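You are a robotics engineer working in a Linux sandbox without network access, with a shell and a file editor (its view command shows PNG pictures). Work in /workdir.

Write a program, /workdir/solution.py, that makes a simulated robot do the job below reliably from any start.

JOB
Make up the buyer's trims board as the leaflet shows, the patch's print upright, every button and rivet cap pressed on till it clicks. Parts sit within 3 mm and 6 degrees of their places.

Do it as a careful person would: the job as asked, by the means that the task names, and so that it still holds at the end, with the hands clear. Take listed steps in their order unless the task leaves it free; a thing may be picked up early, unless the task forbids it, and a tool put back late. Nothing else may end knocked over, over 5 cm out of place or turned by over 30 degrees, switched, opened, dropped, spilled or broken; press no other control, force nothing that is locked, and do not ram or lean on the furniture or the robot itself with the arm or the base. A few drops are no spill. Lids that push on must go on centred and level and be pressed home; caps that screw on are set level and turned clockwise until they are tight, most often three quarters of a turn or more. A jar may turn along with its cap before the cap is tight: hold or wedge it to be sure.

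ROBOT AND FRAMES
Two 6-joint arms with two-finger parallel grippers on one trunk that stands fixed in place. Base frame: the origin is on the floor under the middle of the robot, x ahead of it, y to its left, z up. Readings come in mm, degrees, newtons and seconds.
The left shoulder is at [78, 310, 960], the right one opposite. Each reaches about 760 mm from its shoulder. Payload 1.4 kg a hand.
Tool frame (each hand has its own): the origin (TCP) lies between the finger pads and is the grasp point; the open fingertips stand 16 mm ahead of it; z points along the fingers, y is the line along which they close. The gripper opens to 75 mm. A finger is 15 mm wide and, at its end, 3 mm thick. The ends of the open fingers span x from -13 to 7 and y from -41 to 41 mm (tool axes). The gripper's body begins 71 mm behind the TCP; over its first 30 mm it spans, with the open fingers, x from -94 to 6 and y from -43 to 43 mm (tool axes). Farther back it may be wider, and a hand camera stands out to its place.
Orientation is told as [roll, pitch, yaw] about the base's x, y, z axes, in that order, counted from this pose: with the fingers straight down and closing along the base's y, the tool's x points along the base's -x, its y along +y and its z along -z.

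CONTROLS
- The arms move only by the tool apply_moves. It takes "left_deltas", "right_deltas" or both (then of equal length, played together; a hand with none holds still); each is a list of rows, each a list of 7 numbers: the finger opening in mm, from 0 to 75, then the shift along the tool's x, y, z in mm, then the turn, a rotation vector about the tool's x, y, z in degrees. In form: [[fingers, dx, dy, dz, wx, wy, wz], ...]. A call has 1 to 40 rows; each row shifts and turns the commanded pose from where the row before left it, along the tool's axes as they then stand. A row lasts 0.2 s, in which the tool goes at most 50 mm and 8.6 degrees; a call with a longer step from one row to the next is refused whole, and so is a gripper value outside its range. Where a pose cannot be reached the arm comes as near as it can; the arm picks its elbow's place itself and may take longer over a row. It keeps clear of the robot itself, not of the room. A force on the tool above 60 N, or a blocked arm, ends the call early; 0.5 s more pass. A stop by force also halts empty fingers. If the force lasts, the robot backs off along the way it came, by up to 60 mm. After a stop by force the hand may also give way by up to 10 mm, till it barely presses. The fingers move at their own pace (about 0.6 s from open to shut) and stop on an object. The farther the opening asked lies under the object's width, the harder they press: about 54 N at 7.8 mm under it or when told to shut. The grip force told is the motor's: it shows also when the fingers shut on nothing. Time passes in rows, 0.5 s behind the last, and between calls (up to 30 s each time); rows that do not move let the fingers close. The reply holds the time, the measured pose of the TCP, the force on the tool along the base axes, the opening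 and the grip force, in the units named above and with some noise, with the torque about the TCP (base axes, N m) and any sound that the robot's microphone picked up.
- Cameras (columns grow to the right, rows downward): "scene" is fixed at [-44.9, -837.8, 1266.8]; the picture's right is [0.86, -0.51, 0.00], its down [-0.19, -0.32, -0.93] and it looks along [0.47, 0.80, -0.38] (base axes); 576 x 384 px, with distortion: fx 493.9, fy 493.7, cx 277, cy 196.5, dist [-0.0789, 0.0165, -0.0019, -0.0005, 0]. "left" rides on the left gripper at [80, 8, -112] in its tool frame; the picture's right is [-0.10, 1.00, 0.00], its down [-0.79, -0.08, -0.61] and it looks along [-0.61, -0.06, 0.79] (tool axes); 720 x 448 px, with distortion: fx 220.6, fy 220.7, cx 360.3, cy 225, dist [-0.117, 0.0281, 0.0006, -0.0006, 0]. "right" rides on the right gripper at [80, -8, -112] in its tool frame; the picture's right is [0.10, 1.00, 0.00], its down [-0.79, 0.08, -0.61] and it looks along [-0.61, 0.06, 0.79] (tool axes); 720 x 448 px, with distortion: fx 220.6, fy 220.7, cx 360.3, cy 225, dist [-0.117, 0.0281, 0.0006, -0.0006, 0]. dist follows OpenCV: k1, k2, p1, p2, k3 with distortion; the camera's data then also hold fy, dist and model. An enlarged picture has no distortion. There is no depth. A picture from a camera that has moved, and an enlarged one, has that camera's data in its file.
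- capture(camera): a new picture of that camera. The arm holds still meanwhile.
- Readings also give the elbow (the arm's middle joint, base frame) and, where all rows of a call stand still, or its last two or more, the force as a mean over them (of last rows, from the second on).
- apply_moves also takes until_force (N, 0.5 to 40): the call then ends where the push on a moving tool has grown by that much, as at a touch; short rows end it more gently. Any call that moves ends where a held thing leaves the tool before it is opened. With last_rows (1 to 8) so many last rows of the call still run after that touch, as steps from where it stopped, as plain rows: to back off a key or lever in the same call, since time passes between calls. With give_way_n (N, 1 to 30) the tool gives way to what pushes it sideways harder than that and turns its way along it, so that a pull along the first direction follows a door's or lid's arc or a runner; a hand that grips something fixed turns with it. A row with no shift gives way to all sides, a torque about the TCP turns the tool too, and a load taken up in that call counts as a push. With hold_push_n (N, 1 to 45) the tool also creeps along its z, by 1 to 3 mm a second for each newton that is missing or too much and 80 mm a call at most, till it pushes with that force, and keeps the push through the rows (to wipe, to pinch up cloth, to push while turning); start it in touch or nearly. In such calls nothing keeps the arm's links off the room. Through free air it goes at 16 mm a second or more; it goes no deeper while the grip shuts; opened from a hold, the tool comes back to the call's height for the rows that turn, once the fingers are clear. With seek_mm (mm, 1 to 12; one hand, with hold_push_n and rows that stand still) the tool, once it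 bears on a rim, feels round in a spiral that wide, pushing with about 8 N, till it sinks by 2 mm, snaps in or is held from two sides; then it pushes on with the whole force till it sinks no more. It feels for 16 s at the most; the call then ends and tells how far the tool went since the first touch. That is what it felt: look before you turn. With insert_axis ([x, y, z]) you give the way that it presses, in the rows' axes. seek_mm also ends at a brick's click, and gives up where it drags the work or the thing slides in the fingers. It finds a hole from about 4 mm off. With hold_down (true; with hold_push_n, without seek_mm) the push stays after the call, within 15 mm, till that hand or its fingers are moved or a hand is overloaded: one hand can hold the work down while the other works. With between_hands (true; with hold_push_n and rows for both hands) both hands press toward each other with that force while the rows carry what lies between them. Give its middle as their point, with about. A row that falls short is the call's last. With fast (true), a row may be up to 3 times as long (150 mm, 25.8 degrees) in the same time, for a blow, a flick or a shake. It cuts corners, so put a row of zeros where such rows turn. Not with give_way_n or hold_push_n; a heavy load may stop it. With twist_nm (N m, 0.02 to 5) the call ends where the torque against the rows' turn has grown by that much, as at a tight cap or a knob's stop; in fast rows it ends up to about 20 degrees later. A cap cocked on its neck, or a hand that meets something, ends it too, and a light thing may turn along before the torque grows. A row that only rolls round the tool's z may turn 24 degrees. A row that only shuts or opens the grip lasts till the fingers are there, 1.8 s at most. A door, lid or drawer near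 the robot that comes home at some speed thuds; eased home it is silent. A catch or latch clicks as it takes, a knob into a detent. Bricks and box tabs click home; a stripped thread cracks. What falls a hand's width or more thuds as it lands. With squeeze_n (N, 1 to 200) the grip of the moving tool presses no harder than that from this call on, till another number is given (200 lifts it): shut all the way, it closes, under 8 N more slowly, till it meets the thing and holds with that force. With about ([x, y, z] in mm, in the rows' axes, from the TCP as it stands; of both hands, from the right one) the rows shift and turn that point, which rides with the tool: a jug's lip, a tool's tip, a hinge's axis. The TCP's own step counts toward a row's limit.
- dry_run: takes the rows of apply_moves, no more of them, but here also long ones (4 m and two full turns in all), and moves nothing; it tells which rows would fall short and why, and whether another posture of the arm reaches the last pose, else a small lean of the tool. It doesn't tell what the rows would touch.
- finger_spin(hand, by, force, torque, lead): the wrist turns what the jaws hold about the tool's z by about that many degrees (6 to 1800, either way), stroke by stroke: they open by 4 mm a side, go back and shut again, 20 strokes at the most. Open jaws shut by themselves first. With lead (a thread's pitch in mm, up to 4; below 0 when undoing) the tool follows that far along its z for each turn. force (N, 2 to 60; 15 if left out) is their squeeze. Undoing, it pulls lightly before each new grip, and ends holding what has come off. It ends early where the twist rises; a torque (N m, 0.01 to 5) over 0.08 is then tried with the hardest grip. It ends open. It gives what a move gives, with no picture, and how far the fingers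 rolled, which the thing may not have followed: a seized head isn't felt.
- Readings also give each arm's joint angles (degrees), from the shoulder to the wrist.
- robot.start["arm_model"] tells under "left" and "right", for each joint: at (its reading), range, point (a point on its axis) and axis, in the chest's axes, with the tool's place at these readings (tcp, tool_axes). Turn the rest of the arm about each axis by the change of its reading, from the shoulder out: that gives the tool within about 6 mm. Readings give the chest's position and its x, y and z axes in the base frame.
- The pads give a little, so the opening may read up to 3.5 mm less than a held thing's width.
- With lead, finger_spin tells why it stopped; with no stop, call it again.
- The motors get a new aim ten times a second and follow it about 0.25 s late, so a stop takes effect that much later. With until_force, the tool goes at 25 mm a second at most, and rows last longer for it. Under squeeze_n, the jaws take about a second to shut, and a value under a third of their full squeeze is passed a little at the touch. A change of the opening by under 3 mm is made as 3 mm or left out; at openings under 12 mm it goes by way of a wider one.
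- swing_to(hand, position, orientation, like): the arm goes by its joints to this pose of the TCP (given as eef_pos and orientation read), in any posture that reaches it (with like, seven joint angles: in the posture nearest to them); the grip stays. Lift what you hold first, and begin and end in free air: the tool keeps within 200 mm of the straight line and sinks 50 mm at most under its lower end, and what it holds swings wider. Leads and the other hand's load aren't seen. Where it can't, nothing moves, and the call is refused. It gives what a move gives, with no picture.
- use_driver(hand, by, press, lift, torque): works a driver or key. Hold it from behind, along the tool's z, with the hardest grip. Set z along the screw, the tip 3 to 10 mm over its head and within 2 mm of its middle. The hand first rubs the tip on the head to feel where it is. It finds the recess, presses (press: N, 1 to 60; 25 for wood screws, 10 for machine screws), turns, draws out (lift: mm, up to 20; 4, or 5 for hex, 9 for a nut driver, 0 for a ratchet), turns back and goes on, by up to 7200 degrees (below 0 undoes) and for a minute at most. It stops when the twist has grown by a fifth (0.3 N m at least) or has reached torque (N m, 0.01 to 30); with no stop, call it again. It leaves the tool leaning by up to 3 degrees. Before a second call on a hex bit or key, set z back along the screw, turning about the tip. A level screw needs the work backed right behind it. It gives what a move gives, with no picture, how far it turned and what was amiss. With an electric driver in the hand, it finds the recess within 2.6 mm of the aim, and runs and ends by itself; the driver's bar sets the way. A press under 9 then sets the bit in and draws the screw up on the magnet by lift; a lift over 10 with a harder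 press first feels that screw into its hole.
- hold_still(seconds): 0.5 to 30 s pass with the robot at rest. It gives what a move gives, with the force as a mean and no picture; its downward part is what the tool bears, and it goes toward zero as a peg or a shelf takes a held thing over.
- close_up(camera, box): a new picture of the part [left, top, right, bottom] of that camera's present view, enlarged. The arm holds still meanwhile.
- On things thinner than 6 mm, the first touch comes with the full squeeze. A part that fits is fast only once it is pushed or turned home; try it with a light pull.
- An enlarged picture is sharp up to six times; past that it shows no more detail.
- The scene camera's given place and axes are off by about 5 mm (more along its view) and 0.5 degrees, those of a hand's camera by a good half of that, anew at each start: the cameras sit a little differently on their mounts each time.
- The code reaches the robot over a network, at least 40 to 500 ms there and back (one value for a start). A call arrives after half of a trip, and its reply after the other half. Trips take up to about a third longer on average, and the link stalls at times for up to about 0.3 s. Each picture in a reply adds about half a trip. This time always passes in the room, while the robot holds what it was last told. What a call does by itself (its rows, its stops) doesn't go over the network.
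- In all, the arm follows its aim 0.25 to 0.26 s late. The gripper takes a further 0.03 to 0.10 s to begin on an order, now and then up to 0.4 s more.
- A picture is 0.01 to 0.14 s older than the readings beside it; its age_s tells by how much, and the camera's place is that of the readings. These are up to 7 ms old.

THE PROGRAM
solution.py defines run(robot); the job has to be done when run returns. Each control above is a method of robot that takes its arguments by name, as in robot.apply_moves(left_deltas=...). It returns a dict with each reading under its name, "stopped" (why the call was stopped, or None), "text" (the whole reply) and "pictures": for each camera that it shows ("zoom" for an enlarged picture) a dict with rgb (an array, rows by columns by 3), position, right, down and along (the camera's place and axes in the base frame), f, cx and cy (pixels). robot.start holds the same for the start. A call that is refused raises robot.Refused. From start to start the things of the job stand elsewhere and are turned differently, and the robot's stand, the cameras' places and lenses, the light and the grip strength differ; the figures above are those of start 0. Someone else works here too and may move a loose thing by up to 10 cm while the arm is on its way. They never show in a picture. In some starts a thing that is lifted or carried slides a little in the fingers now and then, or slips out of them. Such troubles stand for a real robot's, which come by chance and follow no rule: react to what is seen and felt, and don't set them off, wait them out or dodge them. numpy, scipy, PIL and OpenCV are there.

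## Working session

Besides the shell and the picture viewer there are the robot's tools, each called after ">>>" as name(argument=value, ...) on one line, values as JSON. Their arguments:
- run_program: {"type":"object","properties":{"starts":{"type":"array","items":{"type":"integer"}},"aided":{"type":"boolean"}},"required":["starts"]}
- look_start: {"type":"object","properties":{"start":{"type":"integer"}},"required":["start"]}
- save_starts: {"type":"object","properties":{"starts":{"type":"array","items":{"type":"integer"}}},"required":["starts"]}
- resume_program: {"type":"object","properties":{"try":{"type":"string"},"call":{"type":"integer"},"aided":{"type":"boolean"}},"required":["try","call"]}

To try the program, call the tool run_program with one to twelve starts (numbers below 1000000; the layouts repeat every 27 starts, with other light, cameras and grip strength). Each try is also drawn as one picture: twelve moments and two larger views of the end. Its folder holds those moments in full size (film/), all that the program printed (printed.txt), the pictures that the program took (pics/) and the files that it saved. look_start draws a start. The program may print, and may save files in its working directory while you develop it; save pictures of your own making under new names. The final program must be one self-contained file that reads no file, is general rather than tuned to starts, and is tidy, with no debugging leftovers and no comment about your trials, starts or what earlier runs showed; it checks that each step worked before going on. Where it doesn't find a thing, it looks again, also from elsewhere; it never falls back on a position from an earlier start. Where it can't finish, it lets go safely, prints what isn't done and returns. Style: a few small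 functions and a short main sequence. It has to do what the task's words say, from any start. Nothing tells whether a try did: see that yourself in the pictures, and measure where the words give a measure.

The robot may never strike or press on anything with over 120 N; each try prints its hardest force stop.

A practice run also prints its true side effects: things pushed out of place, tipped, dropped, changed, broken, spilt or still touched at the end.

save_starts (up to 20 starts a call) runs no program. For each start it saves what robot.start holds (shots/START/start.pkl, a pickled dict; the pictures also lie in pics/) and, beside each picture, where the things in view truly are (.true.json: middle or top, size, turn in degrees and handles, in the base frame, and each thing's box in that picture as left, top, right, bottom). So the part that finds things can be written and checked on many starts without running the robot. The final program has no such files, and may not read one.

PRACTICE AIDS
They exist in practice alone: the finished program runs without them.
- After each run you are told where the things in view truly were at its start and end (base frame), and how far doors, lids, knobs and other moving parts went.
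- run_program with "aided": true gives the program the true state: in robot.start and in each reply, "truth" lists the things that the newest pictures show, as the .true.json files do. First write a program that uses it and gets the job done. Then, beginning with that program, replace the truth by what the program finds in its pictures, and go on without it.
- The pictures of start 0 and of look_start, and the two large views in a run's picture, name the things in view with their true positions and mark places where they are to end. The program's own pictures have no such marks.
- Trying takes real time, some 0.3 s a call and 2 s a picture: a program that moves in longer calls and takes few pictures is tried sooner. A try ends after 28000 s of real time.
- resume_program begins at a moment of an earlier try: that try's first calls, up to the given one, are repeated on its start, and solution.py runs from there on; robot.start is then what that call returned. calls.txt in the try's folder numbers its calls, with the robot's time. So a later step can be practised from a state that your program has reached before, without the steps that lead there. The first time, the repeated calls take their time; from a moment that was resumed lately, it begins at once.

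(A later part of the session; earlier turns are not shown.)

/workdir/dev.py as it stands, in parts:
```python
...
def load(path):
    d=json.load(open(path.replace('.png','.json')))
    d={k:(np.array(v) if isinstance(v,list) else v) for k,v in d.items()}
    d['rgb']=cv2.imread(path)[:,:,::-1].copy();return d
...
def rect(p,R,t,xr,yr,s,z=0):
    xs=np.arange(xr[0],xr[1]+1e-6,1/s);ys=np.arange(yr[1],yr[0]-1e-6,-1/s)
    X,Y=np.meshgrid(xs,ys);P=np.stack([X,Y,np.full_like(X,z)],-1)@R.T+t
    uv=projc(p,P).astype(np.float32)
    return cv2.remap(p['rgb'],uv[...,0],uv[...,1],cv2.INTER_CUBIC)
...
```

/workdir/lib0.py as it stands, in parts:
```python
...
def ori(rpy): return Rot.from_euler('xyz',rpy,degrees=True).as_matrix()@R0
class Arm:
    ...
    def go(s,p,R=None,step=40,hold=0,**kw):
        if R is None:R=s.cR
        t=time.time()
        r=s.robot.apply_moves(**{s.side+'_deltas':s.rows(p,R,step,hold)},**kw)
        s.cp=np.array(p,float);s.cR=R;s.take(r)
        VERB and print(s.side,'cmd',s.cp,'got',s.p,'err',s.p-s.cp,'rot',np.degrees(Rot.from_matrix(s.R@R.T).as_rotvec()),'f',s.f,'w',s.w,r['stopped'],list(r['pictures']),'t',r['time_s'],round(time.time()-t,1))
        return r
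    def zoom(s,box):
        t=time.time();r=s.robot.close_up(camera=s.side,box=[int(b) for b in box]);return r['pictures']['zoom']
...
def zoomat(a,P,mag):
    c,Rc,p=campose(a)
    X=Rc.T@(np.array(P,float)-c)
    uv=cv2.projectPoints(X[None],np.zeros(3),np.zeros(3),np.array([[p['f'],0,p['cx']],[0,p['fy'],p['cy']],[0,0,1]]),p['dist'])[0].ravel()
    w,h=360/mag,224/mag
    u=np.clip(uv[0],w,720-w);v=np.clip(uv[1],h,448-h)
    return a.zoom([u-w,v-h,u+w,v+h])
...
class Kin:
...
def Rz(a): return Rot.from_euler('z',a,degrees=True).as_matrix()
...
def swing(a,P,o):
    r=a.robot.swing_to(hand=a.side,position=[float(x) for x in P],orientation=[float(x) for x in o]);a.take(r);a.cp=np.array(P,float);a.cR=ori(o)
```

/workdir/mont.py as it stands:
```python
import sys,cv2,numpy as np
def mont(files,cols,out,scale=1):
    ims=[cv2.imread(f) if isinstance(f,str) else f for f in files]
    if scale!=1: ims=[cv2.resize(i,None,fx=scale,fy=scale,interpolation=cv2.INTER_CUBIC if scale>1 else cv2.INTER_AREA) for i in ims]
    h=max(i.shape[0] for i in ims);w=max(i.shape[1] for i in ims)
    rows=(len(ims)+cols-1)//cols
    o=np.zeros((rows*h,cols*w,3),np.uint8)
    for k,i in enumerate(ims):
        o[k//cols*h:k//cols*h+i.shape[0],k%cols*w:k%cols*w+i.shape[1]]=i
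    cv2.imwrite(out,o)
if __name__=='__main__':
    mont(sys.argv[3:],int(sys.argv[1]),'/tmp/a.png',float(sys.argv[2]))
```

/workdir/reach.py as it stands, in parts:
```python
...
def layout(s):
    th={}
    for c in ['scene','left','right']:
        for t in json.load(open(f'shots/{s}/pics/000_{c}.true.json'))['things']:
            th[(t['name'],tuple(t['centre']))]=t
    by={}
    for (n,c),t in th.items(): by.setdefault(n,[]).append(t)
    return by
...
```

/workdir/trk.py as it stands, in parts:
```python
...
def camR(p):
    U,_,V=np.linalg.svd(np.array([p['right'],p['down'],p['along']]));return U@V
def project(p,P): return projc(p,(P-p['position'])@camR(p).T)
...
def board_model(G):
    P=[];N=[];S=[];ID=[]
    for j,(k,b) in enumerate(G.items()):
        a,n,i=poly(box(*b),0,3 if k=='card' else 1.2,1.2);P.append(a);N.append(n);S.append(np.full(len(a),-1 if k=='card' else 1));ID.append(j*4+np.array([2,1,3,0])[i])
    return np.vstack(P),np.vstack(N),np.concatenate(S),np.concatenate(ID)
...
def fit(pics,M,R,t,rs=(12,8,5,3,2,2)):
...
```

View /tmp/a.png

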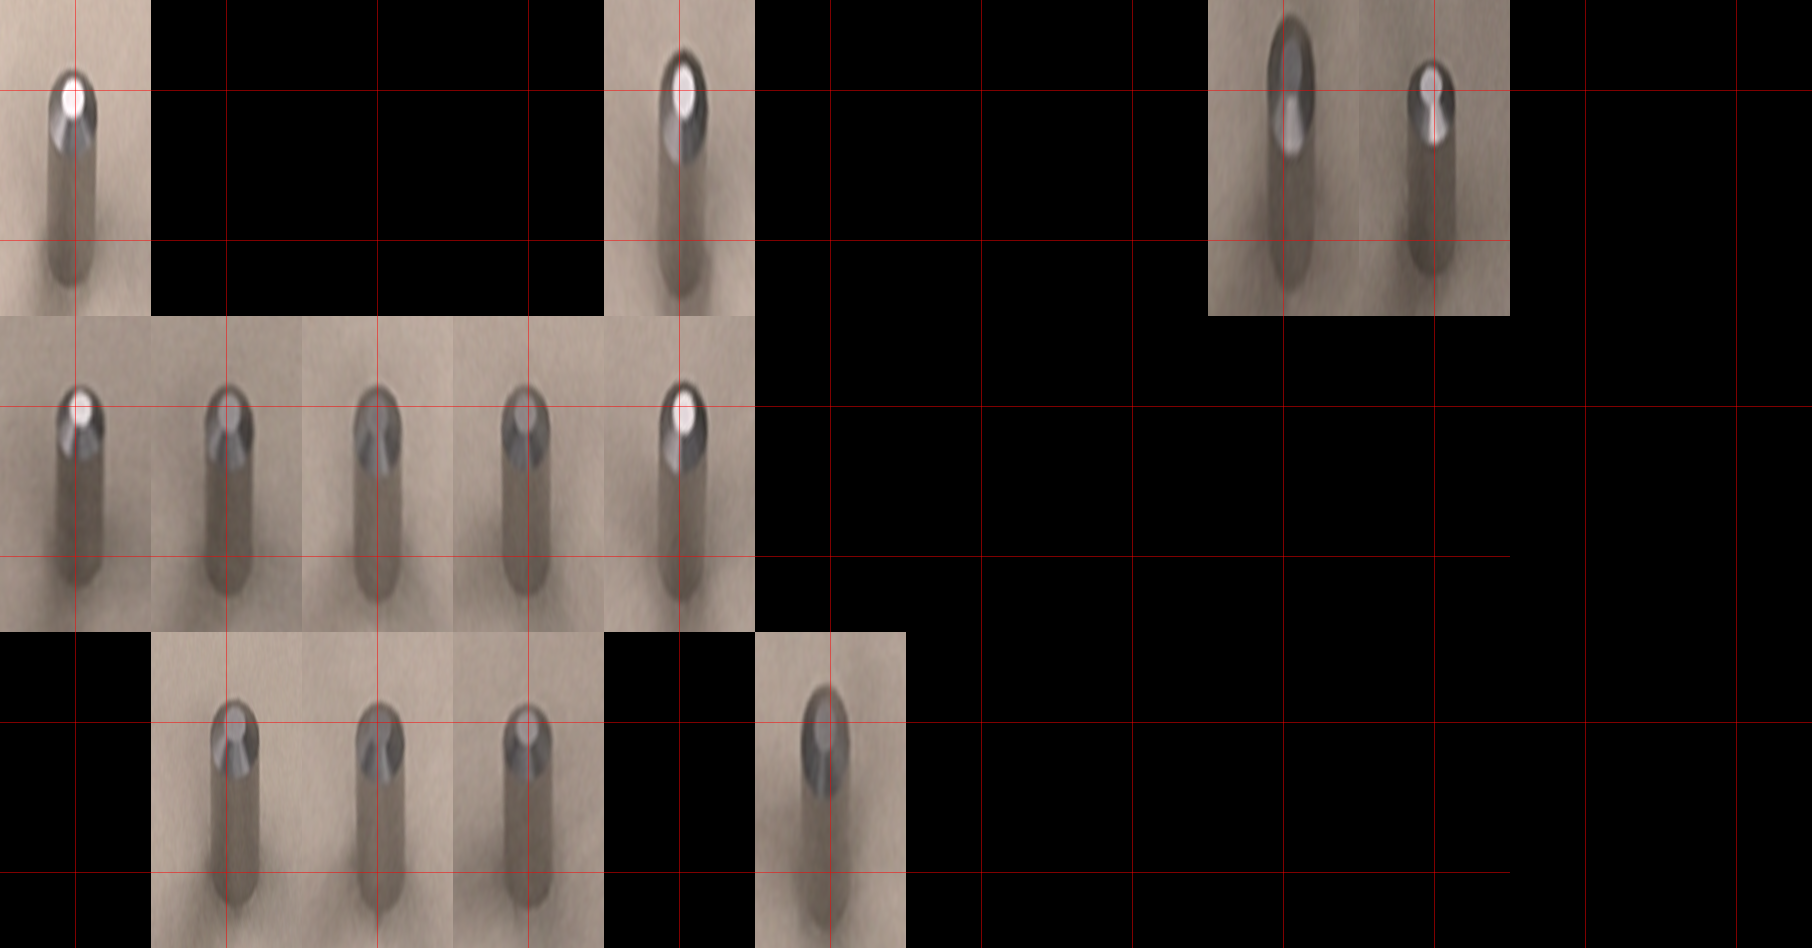

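```bash
cd /workdir; cat > main0.py <<'E'
def run(robot):
    L=Arm(robot,'left');K=Kin(robot.start,'left');log=[]
    B=np.array([346,136,756.]);RB=Rz(170)
    pins=[(-94.5,60.75),(-94.5,24.5),(-94.5,-11.8),(-94.5,-48.1),(-39.7,73.5),(-39.7,-61.2),(3.6,-5.8),(41.8,-5.8),(27,55.5),(84.7,55.5),(93,-5.8),(93,-54.2)]
    for y in (-110,-60,-10,50):
        swing(L,B+Rz(y)@[10,0,170],[0,-15,y]);L.go(L.cp,hold=8)
        g=[zoomat(L,B,1.7)]
        for x in pins: g.append(zoomat(L,B+RB@[*x,5],5))
        log.append(('pins',g))
    pickle.dump(log,open('log.pkl','wb'))
    L.g=0
    for P,d in ((B+RB@[10,25,0],[-40,-60,0]),(np.array([470,358,754.]),[-80,0,0])):
        R=ori([0,-15,np.degrees(np.arctan2(P[1]-300,P[0]-60))])
        L.go(P+[0,0,100],R,hold=3);L.go(P+[0,0,40],R,hold=2)
        r=L.go(P+[0,0,-10],R,step=3,until_force=10);print(L.p,L.f,r['stopped'])
        L.cp=L.p.copy()
        r=L.go(L.cp+[0,0,-5],hold=2);print(L.p,L.f,r['stopped'])
        r=L.go(L.cp+d,step=4,hold=2);print(L.p,L.f,r['stopped'])
        L.go(L.cp+[0,0,100])
E
cat lib0.py main0.py > solution.py
```

```text
(no output)
```

>>> run_program(starts=[19])

```text
start 19: the program ran to its end; ended at 64 s after 72 calls; force stops 0; side effects: none; picture: runs/010_start19/film.png
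truly, at the start (base frame, mm): trims board middle [346.0, 136.0, 764.0], turned 170.0 degrees; button fly sample middle [474.0, 463.0, 764.0], turned -90.0 degrees; zip sample middle [474.0, 398.0, 766.0], turned -90.0 degrees; waistband patch middle [527.0, 314.0, 764.0], turned -90.0 degrees; pocket sample middle [432.0, 313.0, 763.0], turned -90.0 degrees; sample spool middle [519.0, -180.0, 772.0], turned -127.0 degrees; sample spool middle [429.0, -300.0, 772.0], turned -127.0 degrees; fly button middle [371.0, -194.0, 767.0], turned -127.0 degrees; fly button middle [430.0, -114.0, 767.0], turned -127.0 degrees; fly button middle [341.0, -234.0, 767.0], turned -127.0 degrees; fly button middle [400.0, -154.0, 767.0], turned -127.0 degrees; rivet cap middle [474.0, -147.0, 766.0], turned -127.0 degrees; rivet cap middle [445.0, -187.0, 766.0], turned -127.0 degrees; rivet cap middle [415.0, -227.0, 766.0], turned -127.0 degrees; rivet cap middle [385.0, -267.0, 766.0], turned -127.0 degrees; rivet cap middle [489.0, -220.0, 766.0], turned -127.0 degrees
truly, at the end (base frame, mm): trims board middle [313.0, 56.0, 764.0], turned 170.0 degrees; button fly sample middle [468.0, 462.0, 764.0], turned -90.0 degrees; zip sample middle [468.0, 397.0, 766.0], turned -90.0 degrees; waistband patch middle [519.0, 313.0, 764.0], turned -90.0 degrees; pocket sample middle [425.0, 314.0, 763.0], turned -90.0 degrees; sample spool middle [519.0, -180.0, 772.0], turned -127.0 degrees; sample spool middle [429.0, -300.0, 772.0], turned -127.0 degrees; fly button middle [371.0, -194.0, 767.0], turned -127.0 degrees; fly button middle [430.0, -114.0, 767.0], turned -127.0 degrees; fly button middle [341.0, -234.0, 767.0], turned -127.0 degrees; fly button middle [400.0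, -154.0, 767.0], turned -127.0 degrees; rivet cap middle [474.0, -147.0, 766.0], turned -127.0 degrees; rivet cap middle [445.0, -187.0, 766.0], turned -127.0 degrees; rivet cap middle [415.0, -227.0, 766.0], turned -127.0 degrees; rivet cap middle [385.0, -267.0, 766.0], turned -127.0 degrees; rivet cap middle [489.0, -220.0, 766.0], turned -127.0 degrees
[335.  113.6 774.1] [0.2 0.8 2.2] stopped in row 14 (left hand): the force on the tool changed by as much as was asked; the commanded pose now lies on the row's line, as far along as the tool got
[334.9 113.4 773.9] [-1.7  0.4  3. ] None
[307.3  66.1 774. ] [0.4 5.8 5. ] None
[470.5 358.  770.9] [ 2.  -0.1  1. ] stopped in row 17 (left hand): the force on the tool changed by as much as was asked; the commanded pose now lies on the row's line, as far along as the tool got
[470.4 358.  770.6] [-2.5 -0.8  2.5] None
[411.3 359.7 770.3] [ 3.5 -0.3  2.7] None
```

View /workdir/runs/010_start19/film.png

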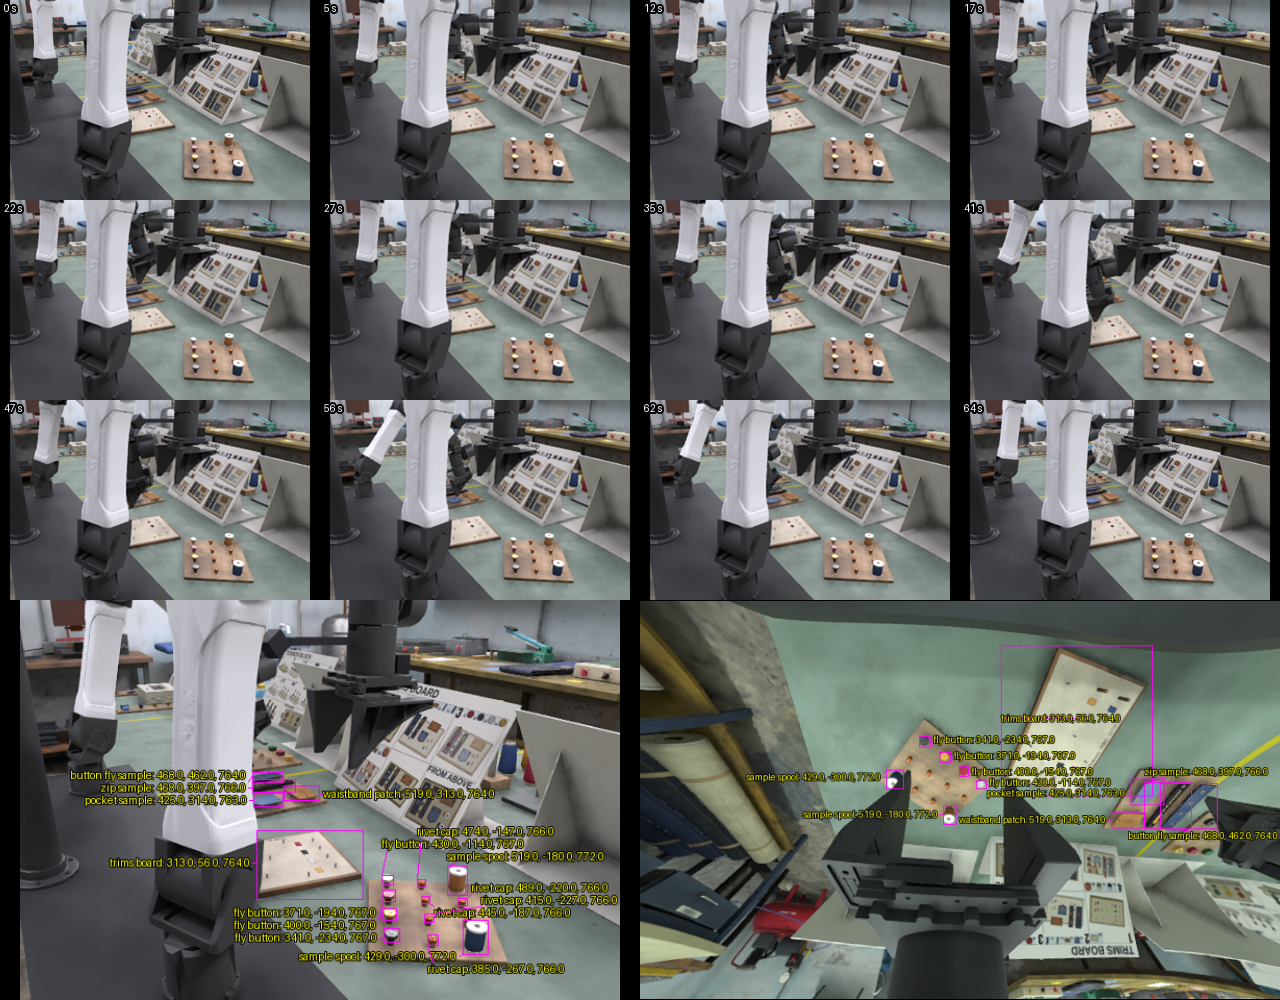

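```bash
cd /workdir; cp runs/010_start19/log.pkl pins19.pkl; cat > main0.py <<'E'
def run(robot):
    L=Arm(robot,'left');K=Kin(robot.start,'left');log=[]
    def tr(tag,names=('trims board','waistband patch')):
        r=robot.capture(camera='scene');print(tag,L.p,L.f,[(t['centre'],t['yaw']) for t in r['truth'] if t['name'] in names]);return r['truth']
    L.g=0
    for name,off,d in (('trims board',[-20,-20,-8],[-130,0,0]),('zip sample',[-10,-38,-12],[-80,0,0])):
        for h in (100,40):
            P=np.array([t for t in tr('a') if t['name']==name][0]['centre'])+off
            R=ori([0,-15,np.degrees(np.arctan2(P[1]-300,P[0]-60))])
            L.go(P+[0,0,h],R,hold=3)
        tr('b')
        r=L.go(P+[0,0,-10],R,step=3,until_force=10);tr('c')
        L.cp=L.p.copy()
        r=L.go(L.cp+[0,0,-15],hold=2);tr('d')
        r=L.go(L.cp+d,step=4,hold=2);tr('e')
        L.go(L.cp+[0,0,100])
E
cat lib0.py main0.py > solution.py
```

```text
(no output)
```

>>> run_program(starts=[7], aided=true)

```text
start 7: the program ran to its end; ended at 35 s after 24 calls; force stops 0; side effects: none; picture: runs/011_start7/film.png
truly, at the start (base frame, mm): trims board middle [531.0, 94.0, 753.0], turned -95.0 degrees; button fly sample middle [561.0, 466.0, 753.0], turned -84.0 degrees; zip sample middle [568.0, 402.0, 755.0], turned -84.0 degrees; waistband patch middle [629.0, 324.0, 753.0], turned -84.0 degrees; pocket sample middle [535.0, 314.0, 753.0], turned -84.0 degrees; sample spool middle [586.0, -131.0, 761.0], turned -115.0 degrees; sample spool middle [523.0, -267.0, 761.0], turned -115.0 degrees; fly button middle [444.0, -175.0, 756.0], turned -115.0 degrees; fly button middle [486.0, -85.0, 756.0], turned -115.0 degrees; fly button middle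 [423.0, -221.0, 756.0], turned -115.0 degrees; fly button middle [465.0, -130.0, 756.0], turned -115.0 degrees; rivet board middle [509.0, -178.0, 744.0], turned -115.0 degrees
truly, at the end (base frame, mm): trims board middle [449.0, 77.0, 753.0], turned -106.0 degrees; button fly sample middle [523.0, 468.0, 753.0], turned -85.0 degrees; zip sample middle [528.0, 403.0, 755.0], turned -85.0 degrees; waistband patch middle [586.0, 324.0, 753.0], turned -85.0 degrees; pocket sample middle [493.0, 316.0, 752.0], turned -85.0 degrees; sample spool middle [580.0, -134.0, 761.0], turned -112.0 degrees; sample spool middle [524.0, -273.0, 761.0], turned -112.0 degrees; fly button middle [441.0, -186.0, 756.0], turned -112.0 degrees; fly button middle [477.0, -93.0, 756.0], turned -112.0 degrees; fly button middle [422.0, -233.0, 756.0], turned -112.0 degrees; fly button middle [459.0, -140.0, 756.0], turned -112.0 degrees; sample rest middle [529.0, 383.0, 742.0], turned -85.0 degrees; seat bush middle [593.0, 605.0, 747.0], turned -95.0 degrees; beehive spring middle [653.0, 600.0, 751.0], turned -95.0 degrees; seat bush middle [598.0, 664.0, 747.0], turned -95.0 degrees; tension nut middle [713.0, 595.0, 750.0], turned -95.0 degrees
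a [266.2  67.1 971.1] [ 0.7  0.3 -0.8] [([531.0, 94.0, 753.0], -95.0), ([629.0, 324.0, 753.0], -84.0)]
a [505.2  75.4 847.6] [-6.3  2.5  0.5] [([531.0, 94.0, 753.0], -95.0), ([629.0, 324.0, 753.0], -84.0)]
b [512.   71.2 792.4] [0.3 0.3 1.5] [([531.0, 94.0, 753.0], -95.0), ([629.0, 324.0, 753.0], -84.0)]
c [516.   70.  758.2] [-3.8  1.4  5.6] [([534.0, 92.0, 753.0], -95.0), ([629.0, 324.0, 753.0], -84.0)]
d [525.3  65.6 757.2] [-4.3  1.8  9.5] [([544.0, 87.0, 753.0], -94.0), ([629.0, 324.0, 753.0], -84.0)]
e [433.2  52.2 754.5] [ 4.4 -0.5  8.3] [([466.0, 71.0, 753.0], -104.0), ([629.0, 324.0, 753.0], -84.0)]
a [377.7  79.  813.2] [-1.8  2.  -1.3] [([449.0, 77.0, 753.0], -106.0), ([629.0, 324.0, 753.0], -84.0)]
a [551.8 367.6 823.5] [-6.  -0.2 -0.1] [([449.0, 77.0, 753.0], -106.0), ([629.0, 324.0, 753.0], -84.0)]
b [557.2 368.9 768.7] [-0.4  0.   0.3] [([449.0, 77.0, 753.0], -106.0), ([629.0, 324.0, 753.0], -84.0)]
c [563.6 369.4 755.8] [0.6 0.2 2.6] [([449.0, 77.0, 753.0], -106.0), ([637.0, 325.0, 753.0], -84.0)]
d [566.5 370.  755.5] [-3.2 -1.   4.1] [([449.0, 77.0, 753.0], -106.0), ([638.0, 325.0, 753.0], -84.0)]
e [516.9 371.2 753.8] [ 4.1 -0.4  4. ] [([449.0, 77.0, 753.0], -106.0), ([594.0, 325.0, 753.0], -85.0)]
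```

```bash
cd /workdir
cat > r2.py <<'E'
from reach import *
pins=[(-94.5,60.75),(-94.5,24.5),(-94.5,-11.8),(-94.5,-48.1),(-39.7,73.5),(-39.7,-61.2),(3.6,-5.8),(41.8,-5.8),(27,55.5),(84.7,55.5),(93,-5.8),(93,-54.2)]
for s in range(27):
    by=layout(s);B=by['trims board'][0]
    Q=np.array([np.array(B['centre'])+Rz(B['yaw'])@[*c,0] for c in pins])[:,:2]
    bt=np.array([t['centre'] for t in by['fly button']])[:,:2];yaw=by['fly button'][0]['yaw']
    c=bt.mean(0)+(Rz(yaw)@[0,55,0])[:2]
    caps=np.array([c+(Rz(yaw)@[x,y,0])[:2] for x,y in[(-75,0),(-25,0),(25,0),(75,0),(-25,55),(25,55)]])
    sp=np.array([t['centre'] for t in by['sample spool']])[:,:2]
    r=lambda P,y:np.hypot(P[:,0]-60,P[:,1]-y)
    print(f"{s:2d} B{B['centre'][:2]} {B['yaw']:4.0f} R: place btn {r(Q[:4],-300).max():.0f} cap {r(Q[4:10],-300).max():.0f} spool {r(Q[10:],-300).max():.0f} pick {r(bt,-300).max():.0f} {r(caps,-300).max():.0f} {r(sp,-300).max():.0f} | L: place {r(Q[:4],300).max():.0f} {r(Q[4:10],300).max():.0f} {r(Q[10:],300).max():.0f} pick {r(bt,300).max():.0f} {r(caps,300).max():.0f}")
E
python3 r2.py
cat > t5.py <<'E'
from trk import *
import pickle
G,poses=pickle.load(open('/tmp/G.pkl','rb'));M=board_model(G)
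pins=np.array([(-94.5,60.75),(-94.5,24.5),(-94.5,-11.8),(-94.5,-48.1),(-39.7,73.5),(-39.7,-61.2),(3.6,-5.8),(41.8,-5.8),(27,55.5),(84.7,55.5),(93,-5.8),(93,-54.2)])
R=Rot.from_euler('xyz',[1.76,-1.38,171.54],degrees=True).as_matrix();t=np.array([340.42,127.77,756.76])
groups=[l[1] for l in pickle.load(open('pins19.pkl','rb'))]+[l[1] for l in pickle.load(open('runs/008_start19/log.pkl','rb'))[:3]]
V=[]
for g in groups:
    for p in g[1:]:
        for k in('position','right','down','along'):p[k]=g[0][k]
    R1,t1,o,b=fit(g[:1],M,R,t,rs=(30,20,12,8,4,2,2))
    R1,t1,o,b=fit(g,M,R1,t1,rs=(6,4,2,2));print(t1,Rot.from_matrix(R1).as_euler('xyz',degrees=True),len(b),np.median(abs(b)))
    V.append((g,R1,t1))
fs=sorted(glob.glob('runs/006_start0/pics/*zoom.png'))[5:11];V.append(([None]+[load(f) for f in fs],*poses[5]))
pickle.dump(V,open('/tmp/V.pkl','wb'))
for x in pins:
    A=[];b=[];ws=[]
    for g,R1,t1 in V:
        P=R1@[*x,0]+t1;best=None
        for p in g[1:]:
            uv=project(p,P+[0,0,5]);e=min(uv[0],720-uv[0],uv[1],448-uv[1])
            if e>30 and (best is None or e>best[0]):best=(e,p)
        if best is None:continue
        p=best[1];d=R1.T@(p['position']-P);d[2]=0;d/=np.linalg.norm(d)
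        u=np.cross([0,0,1],d);Rv=R1@np.c_[u,[0,0,1],d]
        im=rect(p,camR(p)@Rv,camR(p)@(P-p['position']),(-5,5),(2,8) if x[0]<90 else (8,22),20).astype(float).mean((0,2))
        if im[[0,-1]].min()<90:continue
        gr=np.gradient(im);s=np.arange(len(im))/20-5;r=1.6 if x[0]<90 else 3
        w1=np.maximum(-gr,0)**2*(abs(s+r)<.9);w2=np.maximum(gr,0)**2*(abs(s-r)<.9)
        a,c=(w1@s)/w1.sum(),(w2@s)/w2.sum();A.append(u[:2]);b.append((a+c)/2);ws.append(c-a)
    A=np.array(A);b=np.array(b);d=np.linalg.solve(A.T@A+np.eye(2)*.02,A.T@b)
    print(x+d,'res',b-A@d,'w %.2f'%np.median(ws),np.linalg.svd(A)[1])
E
python3 t5.py
```

```text
 0 B[541.0, 96.0]  -95 R: place btn 733 cap 704 spool 557 pick 408 473 498 | L: place 562 605 553 pick 643 689
 1 B[448.0, 88.0]  161 R: place btn 637 cap 621 spool 567 pick 434 534 542 | L: place 547 498 350 pick 697 722
 2 B[414.0, 114.0]  163 R: place btn 630 cap 617 spool 567 pick 446 550 554 | L: place 506 457 308 pick 716 740
 3 B[590.0, -61.0]  -93 R: place btn 681 cap 665 spool 540 pick 392 491 499 | L: place 654 734 690 pick 818 847
 4 B[438.0, 222.0]  -87 R: place btn 756 cap 722 spool 571 pick 422 509 524 | L: place 434 466 414 pick 576 598
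 5 B[501.0, 56.0]  -78 R: place btn 666 cap 650 spool 526 pick 500 582 599 | L: place 500 602 565 pick 804 819
 6 B[520.0, 43.0]  147 R: place btn 656 cap 645 spool 602 pick 306 397 409 | L: place 626 574 442 pick 668 690
 7 B[531.0, 94.0]  -95 R: place btn 724 cap 695 spool 548 pick 477 520 552 | L: place 552 597 546 pick 635 712
 8 B[431.0, 125.0]  167 R: place btn 654 cap 637 spool 578 pick 476 506 539 | L: place 517 469 318 pick 582 664
 9 B[352.0, -28.0]   79 R: place btn 363 cap 445 spool 506 pick 296 368 389 | L: place 537 512 439 pick 688 728
10 B[544.0, -25.0] -105 R: place btn 667 cap 637 spool 491 pick 390 462 484 | L: place 620 666 614 pick 738 800
11 B[451.0, 104.0] -176 R: place btn 665 cap 633 spool 539 pick 380 439 466 | L: place 550 511 357 pick 602 640
12 B[562.0, -124.0]  -97 R: place btn 631 cap 615 spool 492 pick 385 467 484 | L: place 666 751 708 pick 799 864
13 B[502.0, 105.0]  -87 R: place btn 707 cap 682 spool 540 pick 459 509 539 | L: place 507 573 527 pick 649 718
14 B[543.0, -37.0]   89 R: place btn 555 cap 587 spool 645 pick 427 508 526 | L: place 684 662 592 pick 818 835
15 B[425.0, 101.0]  164 R: place btn 630 cap 615 spool 560 pick 406 446 479 | L: place 523 475 324 pick 585 644
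16 B[450.0, 56.0]  -88 R: place btn 636 cap 610 spool 468 pick 508 550 582 | L: place 471 555 514 pick 709 800
17 B[440.0, 125.0]  175 R: place btn 667 cap 643 spool 568 pick 380 478 486 | L: place 528 484 330 pick 628 644
18 B[427.0, 149.0]   13 R: place btn 553 cap 681 spool 653 pick 459 506 537 | L: place 360 444 504 pick 591 652
19 B[346.0, 136.0]  170 R: place btn 607 cap 593 spool 545 pick 414 442 474 | L: place 440 396 242 pick 603 687
20 B[450.0, -10.0]   13 R: place btn 434 cap 586 spool 570 pick 432 514 531 | L: place 488 530 600 pick 739 790
21 B[403.0, 108.0]  162 R: place btn 617 cap 605 spool 559 pick 481 568 584 | L: place 499 451 301 pick 680 715
22 B[499.0, 137.0]   -5 R: place btn 615 cap 717 spool 679 pick 470 563 575 | L: place 396 541 573 pick 693 724
23 B[544.0, 129.0]  -95 R: place btn 757 cap 727 spool 578 pick 499 558 585 | L: place 559 592 539 pick 641 705
24 B[457.0, 30.0]   22 R: place btn 453 cap 614 spool 604 pick 436 539 544 | L: place 479 513 579 pick 761 790
25 B[463.0, 100.0]   -9 R: place btn 572 cap 664 spool 623 pick 375 438 463 | L: place 381 520 555 pick 589 620
26 B[420.0, 133.0]   -9 R: place btn 578 cap 656 spool 611 pick 415 501 517 | L: place 327 469 502 pick 639 667
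[341.78 138.33 754.36] [  0.75  -1.28 171.68] 1943 0.28106750955289433
[341.27 135.5  754.77] [  1.32  -0.7  172.05] 1911 0.2591746726135134
[344.26 130.39 754.86] [  1.49   0.2  172.1 ] 1991 0.2789016837299835
[350.85 130.24 754.81] [  0.66   0.88 172.09] 2107 0.33947224347579297
[338.43 137.74 752.3 ] [  1.86  -2.12 171.24] 539 0.19943174797483232
[340.35 129.47 755.3 ] [  1.66  -1.29 171.93] 1061 0.33613813631750233
[353.66 128.29 753.21] [  0.09   0.63 172.31] 678 0.22943489894448602
[-94.26  60.63] res [ 0.04  0.    0.05 -0.1  -0.19  0.25 -0.1 ] w 3.18 [2.38 1.15]
[-94.24  24.5 ] res [-0.07 -0.11 -0.14 -0.27  0.08  0.48 -0.09] w 3.16 [2.31 1.28]
[-94.19 -11.88] res [-0.05 -0.02 -0.14 -0.21  0.1   0.29 -0.04] w 3.17 [2.27 1.37]
[-94.18 -48.19] res [ 0.    0.02 -0.13 -0.09  0.02  0.17 -0.01] w 3.19 [2.27 1.35]
[-39.68  73.65] res [-0.06 -0.01 -0.02 -0.08  0.1   0.12 -0.12] w 3.17 [2.33 1.25]
[-39.67 -61.36] res [-0.01  0.08 -0.    0.03 -0.17 -0.1 ] w 3.15 [2.01 1.39]
[ 3.6  -5.86] res [-0.01  0.02 -0.02  0.   -0.01] w 3.17 [1.83 1.28]
[41.85 -5.88] res [ 0.03 -0.02  0.02  0.02  0.02] w 3.16 [1.93 1.13]
[27.29 55.49] res [-0.11 -0.08  0.06  0.06  0.21] w 3.20 [1.86 1.24]
[84.68 55.67] res [ 0.07 -0.08  0.02 -0.03  0.02] w 3.19 [2.07 0.84]
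[93.23 -5.83] res [-0.02 -0.05 -0.01  0.07] w 5.95 [1.78 0.91]
[ 93.26 -54.17] res [-0.06  0.02  0.06] w 5.94 [1.43 0.98]
```

```bash
cd /workdir; cat > t6.py <<'E'
from trk import *
from scipy.optimize import least_squares
import pickle
G,_=pickle.load(open('/tmp/G.pkl','rb'));V=pickle.load(open('/tmp/V.pkl','rb'))
M=board_model(G);P,N,S,ID=M
O=[]
for k,(g,R,t) in enumerate(V):
    g=g[1:];R,t,obs,b=fit(g,M,R,t,rs=(4,3,3));V[k]=(g,R,t)
    for p,(uv,n,ok) in zip(g,obs): O.append((k,p,uv[ok],n[ok],ok))
nv=len(V)
def res(x,split=False):
    e=x[:28].copy();e[[0,1]]=x[0];z=x[28];fs=x[29];bias=x[30:32];out=[]
    P2=P+N*e[ID][:,None]+np.outer(ID>=4,[0,0,z])
    for k,p,uv,n,ok in O:
        y=x[32+6*k:38+6*k];_,R,t=V[k];R=Rot.from_rotvec(y[:3]/100).as_matrix()@R
        q=dict(p);q['f']=p['f']*(1+fs/100)
        out.append(((uv-project(q,P2[ok]@R.T+t+y[3:]))*n).sum(1))
    if split:return out
    return np.r_[np.concatenate(out),x[0]*100,x[1],(x[2]-x[3])*100,bias]
for free_f in (0,1):
    s=least_squares(lambda x:np.r_[res(x),x[29]*(0 if free_f else 1000)],np.zeros(32+6*nv),loss='cauchy',f_scale=.3,max_nfev=25)
    x=s.x;print('z',x[28],'f%',x[29],np.median(abs(s.fun)))
    for j,k in enumerate(G):
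        v=np.array(G[k])+x[4*j:4*j+4]*[-1,1,-1,1];print(k,v,np.array([(v[0]+v[1])/2,(v[2]+v[3])/2,v[1]-v[0],v[3]-v[2]]))
    print([round(np.median(abs(o)),2) for o in res(x,True) if len(o)>10][:40])
E
time python3 t6.py
```

```text
z 0.26314484055293974 f% -7.732654999003795e-07 0.12705633597989432
card [-121.95  122.2   -88.62   88.69] [  0.12   0.04 244.15 177.31]
s0 [-70.2  -58.81  51.83  69.26] [-64.51  60.54  11.39  17.44]
s1 [-70.24 -58.8   15.52  32.97] [-64.52  24.25  11.44  17.45]
s2 [-70.16 -58.86 -20.72  -3.37] [-64.51 -12.05  11.3   17.35]
s3 [-70.19 -58.85 -57.04 -39.67] [-64.52 -48.35  11.34  17.37]
s4 [ 64.95  76.28 -14.69   2.7 ] [70.62 -5.99 11.33 17.39]
s5 [ 64.95  76.26 -63.07 -45.71] [ 70.61 -54.39  11.31  17.37]
[np.float64(0.08), np.float64(0.08), np.float64(0.09), np.float64(0.11), np.float64(0.19), np.float64(0.17), np.float64(0.18), np.float64(0.09), np.float64(0.09), np.float64(0.2), np.float64(0.08), np.float64(0.14), np.float64(0.12), np.float64(0.1), np.float64(0.13), np.float64(0.1), np.float64(0.27), np.float64(0.21), np.float64(0.24), np.float64(0.08), np.float64(0.18), np.float64(0.1), np.float64(0.07), np.float64(0.08), np.float64(0.14), np.float64(0.17), np.float64(0.08), np.float64(0.1), np.float64(0.19), np.float64(0.14), np.float64(0.09), np.float64(0.07), np.float64(0.06), np.float64(0.06), np.float64(0.07), np.float64(0.07), np.float64(0.14), np.float64(0.12), np.float64(0.17), np.float64(0.11)]
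z 0.2622373173536501 f% -0.0016559878684064401 0.12720444049437957
card [-121.91  122.2   -88.58   88.66] [  0.15   0.04 244.11 177.24]
s0 [-70.18 -58.79  51.81  69.24] [-64.48  60.52  11.39  17.43]
s1 [-70.21 -58.77  15.51  32.96] [-64.49  24.24  11.44  17.45]
s2 [-70.14 -58.83 -20.71  -3.37] [-64.49 -12.04  11.3   17.35]
s3 [-70.16 -58.83 -57.01 -39.65] [-64.49 -48.33  11.34  17.36]
s4 [ 64.93  76.25 -14.68   2.7 ] [70.59 -5.99 11.33 17.38]
s5 [ 64.93  76.23 -63.05 -45.69] [ 70.58 -54.37  11.3   17.36]
[np.float64(0.08), np.float64(0.08), np.float64(0.09), np.float64(0.11), np.float64(0.19), np.float64(0.17), np.float64(0.18), np.float64(0.09), np.float64(0.09), np.float64(0.2), np.float64(0.08), np.float64(0.14), np.float64(0.12), np.float64(0.1), np.float64(0.13), np.float64(0.1), np.float64(0.27), np.float64(0.21), np.float64(0.24), np.float64(0.08), np.float64(0.18), np.float64(0.1), np.float64(0.07), np.float64(0.08), np.float64(0.14), np.float64(0.17), np.float64(0.08), np.float64(0.1), np.float64(0.19), np.float64(0.14), np.float64(0.09), np.float64(0.08), np.float64(0.06), np.float64(0.06), np.float64(0.07), np.float64(0.07), np.float64(0.14), np.float64(0.12), np.float64(0.17), np.float64(0.11)]
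real	0m20.498s
user	0m23.853s
sys	0m0.269s
```

```bash
cd /workdir; cat >> trk.py <<'E'
SW=[(-64.63,60.50),(-64.63,24.21),(-64.63,-12.09),(-64.63,-48.39),(70.49,-6.03),(70.49,-54.43)]
def board2():
    G=dict(card=[-122.05,122.05,-88.65,88.65])
    for i,(x,y) in enumerate(SW):G[i]=[x-5.67,x+5.67,y-8.69,y+8.69]
    P,N,S,ID=board_model(G);P[ID>=4,2]=.26;return P,N,S,ID
E
sed -i 's/M=board_model(G)/M=board2()/; s/^fs=sorted\(.*\)V.append.*/fs=sorted\1g=[load(f) for f in fs];V.append(([None]+g,*fit(g,M,*poses[5])[:2]))/' t5.py; python3 t5.py | tail -12
cat > main0.py <<'E'
def run(robot):
    L=Arm(robot,'left');Rr=Arm(robot,'right');log={}
    def tiles(a,name):
        a.go(a.cp,hold=5)
        log[name]=[a.zoom(b) for b in ([0,0,720,448],[180,0,540,224],[0,40,360,264],[360,40,720,264],[180,112,540,336])]
    swing(Rr,[330,-330,1000],[0,0,0]);swing(L,[400,150,1100],[0,0,0])
    for a in (L,Rr):
        a.go(a.cp,hold=3)
        log['tips'+a.side]=[zoomat(a,a.p+a.R@[7,s*37.5,14],6) for s in(-1,1)]+[zoomat(a,a.p+a.R@[7,0,12],4),a.p,a.R,a.w]
        a.g=0
    tiles(L,'L1');swing(L,[450,350,1000],[0,-15,0]);tiles(L,'L2')
    swing(Rr,[430,-220,1000],[0,-10,0]);tiles(Rr,'R1')
    pickle.dump(log,open('survey.pkl','wb'))
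E
cat lib0.py main0.py > solution.py
```

```text
[-94.87  60.58] res [ 0.01 -0.01 -0.01 -0.03  0.03  0.02 -0.04] w 3.08 [2.38 1.15]
[-94.84  24.25] res [ 0.06 -0.01  0.01 -0.02  0.   -0.02 -0.06] w 3.12 [2.31 1.29]
[-94.79 -12.09] res [ 0.05 -0.03  0.01 -0.03  0.01 -0.01 -0.05] w 3.16 [2.26 1.38]
[-94.8  -48.36] res [ 0.06 -0.02 -0.03  0.02 -0.05  0.02 -0.04] w 3.14 [2.26 1.37]
[-40.28  73.59] res [-0.06 -0.01 -0.06  0.01  0.08  0.04 -0.02] w 3.09 [2.33 1.25]
[-40.38 -61.52] res [ 0.02 -0.02  0.05 -0.   -0.1  -0.1 ] w 3.14 [2.02 1.38]
[ 3.15 -5.83] res [-0.14  0.22 -0.18 -0.04 -0.09] w 3.11 [1.84 1.27]
[41.38 -5.96] res [-0.03 -0.06  0.   -0.07  0.01] w 2.88 [1.93 1.13]
[26.71 55.62] res [-0.04 -0.13  0.12 -0.04  0.07] w 3.12 [1.86 1.24]
[84.36 55.66] res [-0.03 -0.19  0.18  0.13 -0.05] w 3.20 [2.08 0.83]
[92.73 -5.97] res [-0.01 -0.03 -0.    0.04] w 5.98 [1.78 0.92]
[ 92.74 -54.37] res [-0.    0.01  0.  ] w 5.95 [1.43 0.98]
```

>>> run_program(starts=[27,30])

```text
start 27: the program crashed; ended at 1 s after 2 calls; force stops 0; side effects: none; picture: runs/012_start27/film.png
truly, at the start (base frame, mm): trims board middle [541.0, 96.0, 761.0], turned -95.0 degrees; button fly sample middle [490.0, 488.0, 761.0], turned -70.0 degrees; zip sample middle [512.0, 427.0, 763.0], turned -70.0 degrees; waistband patch middle [590.0, 366.0, 761.0], turned -70.0 degrees; pocket sample middle [504.0, 335.0, 761.0], turned -70.0 degrees; sample spool middle [526.0, -124.0, 769.0], turned -101.0 degrees; sample spool middle [498.0, -272.0, 769.0], turned -101.0 degrees; fly button middle [399.0, -203.0, 764.0], turned -101.0 degrees; fly button middle [418.0, -104.0, 764.0], turned -101.0 degrees; fly button middle [390.0, -252.0, 764.0], turned -101.0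 degrees; fly button middle [408.0, -154.0, 764.0], turned -101.0 degrees; rivet cap middle [444.0, -262.0, 763.0], turned -101.0 degrees; rivet board middle [463.0, -189.0, 752.0], turned -101.0 degrees; sample rest middle [519.0, 408.0, 750.0], turned -70.0 degrees
truly, at the end (base frame, mm): trims board middle [541.0, 96.0, 761.0], turned -95.0 degrees; button fly sample middle [490.0, 488.0, 761.0], turned -70.0 degrees; zip sample middle [512.0, 427.0, 763.0], turned -70.0 degrees; waistband patch middle [590.0, 366.0, 761.0], turned -70.0 degrees; pocket sample middle [504.0, 335.0, 761.0], turned -70.0 degrees; sample spool middle [526.0, -124.0, 769.0], turned -101.0 degrees; sample spool middle [498.0, -272.0, 769.0], turned -101.0 degrees; fly button middle [399.0, -203.0, 764.0], turned -101.0 degrees; fly button middle [418.0, -104.0, 764.0], turned -101.0 degrees; fly button middle [390.0, -252.0, 764.0], turned -101.0 degrees; fly button middle [408.0, -154.0, 764.0], turned -101.0 degrees; rivet cap middle [444.0, -262.0, 763.0], turned -101.0 degrees; rivet board middle [463.0, -189.0, 752.0], turned -101.0 degrees; sample rest middle [519.0, 408.0, 750.0], turned -70.0 degrees
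Traceback (most recent call last):
  File "solution.py", line 80, in run
    swing(Rr,[330,-330,1000],[0,0,0]);swing(L,[400,150,1100],[0,0,0])
                                      ~~~~~^^^^^^^^^^^^^^^^^^^^^^^^^^
  File "solution.py", line 74, in swing
    r=a.robot.swing_to(hand=a.side,position=[float(x) for x in P],orientation=[float(x) for x in o]);a.take(r);a.cp=np.array(P,float);a.cR=ori(o)
Refused: it found no way there; nothing moved

start 30: the program crashed; ended at 1 s after 2 calls; force stops 0; side effects: none; picture: runs/012_start30/film.png
truly, at the start (base frame, mm): trims board middle [590.0, -61.0, 750.0], turned -93.0 degrees; button fly sample middle [549.0, 328.0, 750.0], turned -85.0 degrees; zip sample middle [555.0, 263.0, 752.0], turned -85.0 degrees; waistband patch middle [613.0, 184.0, 750.0], turned -85.0 degrees; pocket sample middle [521.0, 176.0, 750.0], turned -85.0 degrees; sample spool middle [549.0, -286.0, 758.0], turned -93.0 degrees; sample spool middle [540.0, -436.0, 758.0], turned -93.0 degrees; fly button middle [433.0, -380.0, 753.0], turned -93.0 degrees; fly button middle [439.0, -280.0, 753.0], turned -93.0 degrees; fly button middle [430.0, -430.0, 753.0], turned -93.0 degrees; fly button middle [436.0, -330.0, 753.0], turned -93.0 degrees; rivet cap middle [494.0, -283.0, 752.0], turned -93.0 degrees; rivet cap middle [491.0, -333.0, 752.0], turned -93.0 degrees; rivet cap middle [488.0, -383.0, 752.0], turned -93.0 degrees; rivet cap middle [485.0, -433.0, 752.0], turned -93.0 degrees; rivet cap middle [546.0, -336.0, 752.0], turned -93.0 degrees
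truly, at the end (base frame, mm): trims board middle [590.0, -61.0, 750.0], turned -93.0 degrees; button fly sample middle [549.0, 328.0, 750.0], turned -85.0 degrees; zip sample middle [555.0, 263.0, 752.0], turned -85.0 degrees; waistband patch middle [613.0, 184.0, 750.0], turned -85.0 degrees; pocket sample middle [521.0, 176.0, 750.0], turned -85.0 degrees; sample spool middle [549.0, -286.0, 758.0], turned -93.0 degrees; sample spool middle [540.0, -436.0, 758.0], turned -93.0 degrees; fly button middle [433.0, -380.0, 753.0], turned -93.0 degrees; fly button middle [439.0, -280.0, 753.0], turned -93.0 degrees; fly button middle [430.0, -430.0, 753.0], turned -93.0 degrees; fly button middle [436.0, -330.0, 753.0], turned -93.0 degrees; rivet cap middle [494.0, -283.0, 752.0], turned -93.0 degrees; rivet cap middle [491.0, -333.0, 752.0], turned -93.0 degrees; rivet cap middle [488.0, -383.0, 752.0], turned -93.0 degrees; rivet cap middle [485.0, -433.0, 752.0], turned -93.0 degrees; rivet cap middle [546.0, -336.0, 752.0], turned -93.0 degrees
Traceback (most recent call last):
  File "solution.py", line 80, in run
    swing(Rr,[330,-330,1000],[0,0,0]);swing(L,[400,150,1100],[0,0,0])
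                                      ~~~~~^^^^^^^^^^^^^^^^^^^^^^^^^^
  File "solution.py", line 74, in swing
    r=a.robot.swing_to(hand=a.side,position=[float(x) for x in P],orientation=[float(x) for x in o]);a.take(r);a.cp=np.array(P,float);a.cR=ori(o)
Refused: it found no way there; nothing moved
```

```bash
cd /workdir; python3 - <<'E'
import pickle,glob
from mont import mont
ims=[]
for f in sorted(glob.glob('runs/*/survey.pkl')):
    l=pickle.load(open(f,'rb'))
    for k in('L1','L2','R1'):
        ims.append(l[k][0]['rgb'][:,:,::-1]);print([(p['f'],p['cx'],p['cy']) for p in l[k]])
ims+=[p['rgb'][:,:,::-1] for p in l['tipsleft'][:2]+l['tipsright'][2:3]]
mont(ims,3,'/tmp/a.png',.85)
E
```

```text
Traceback (most recent call last):
  File "<stdin>", line 8, in <module>
NameError: name 'l' is not defined
```

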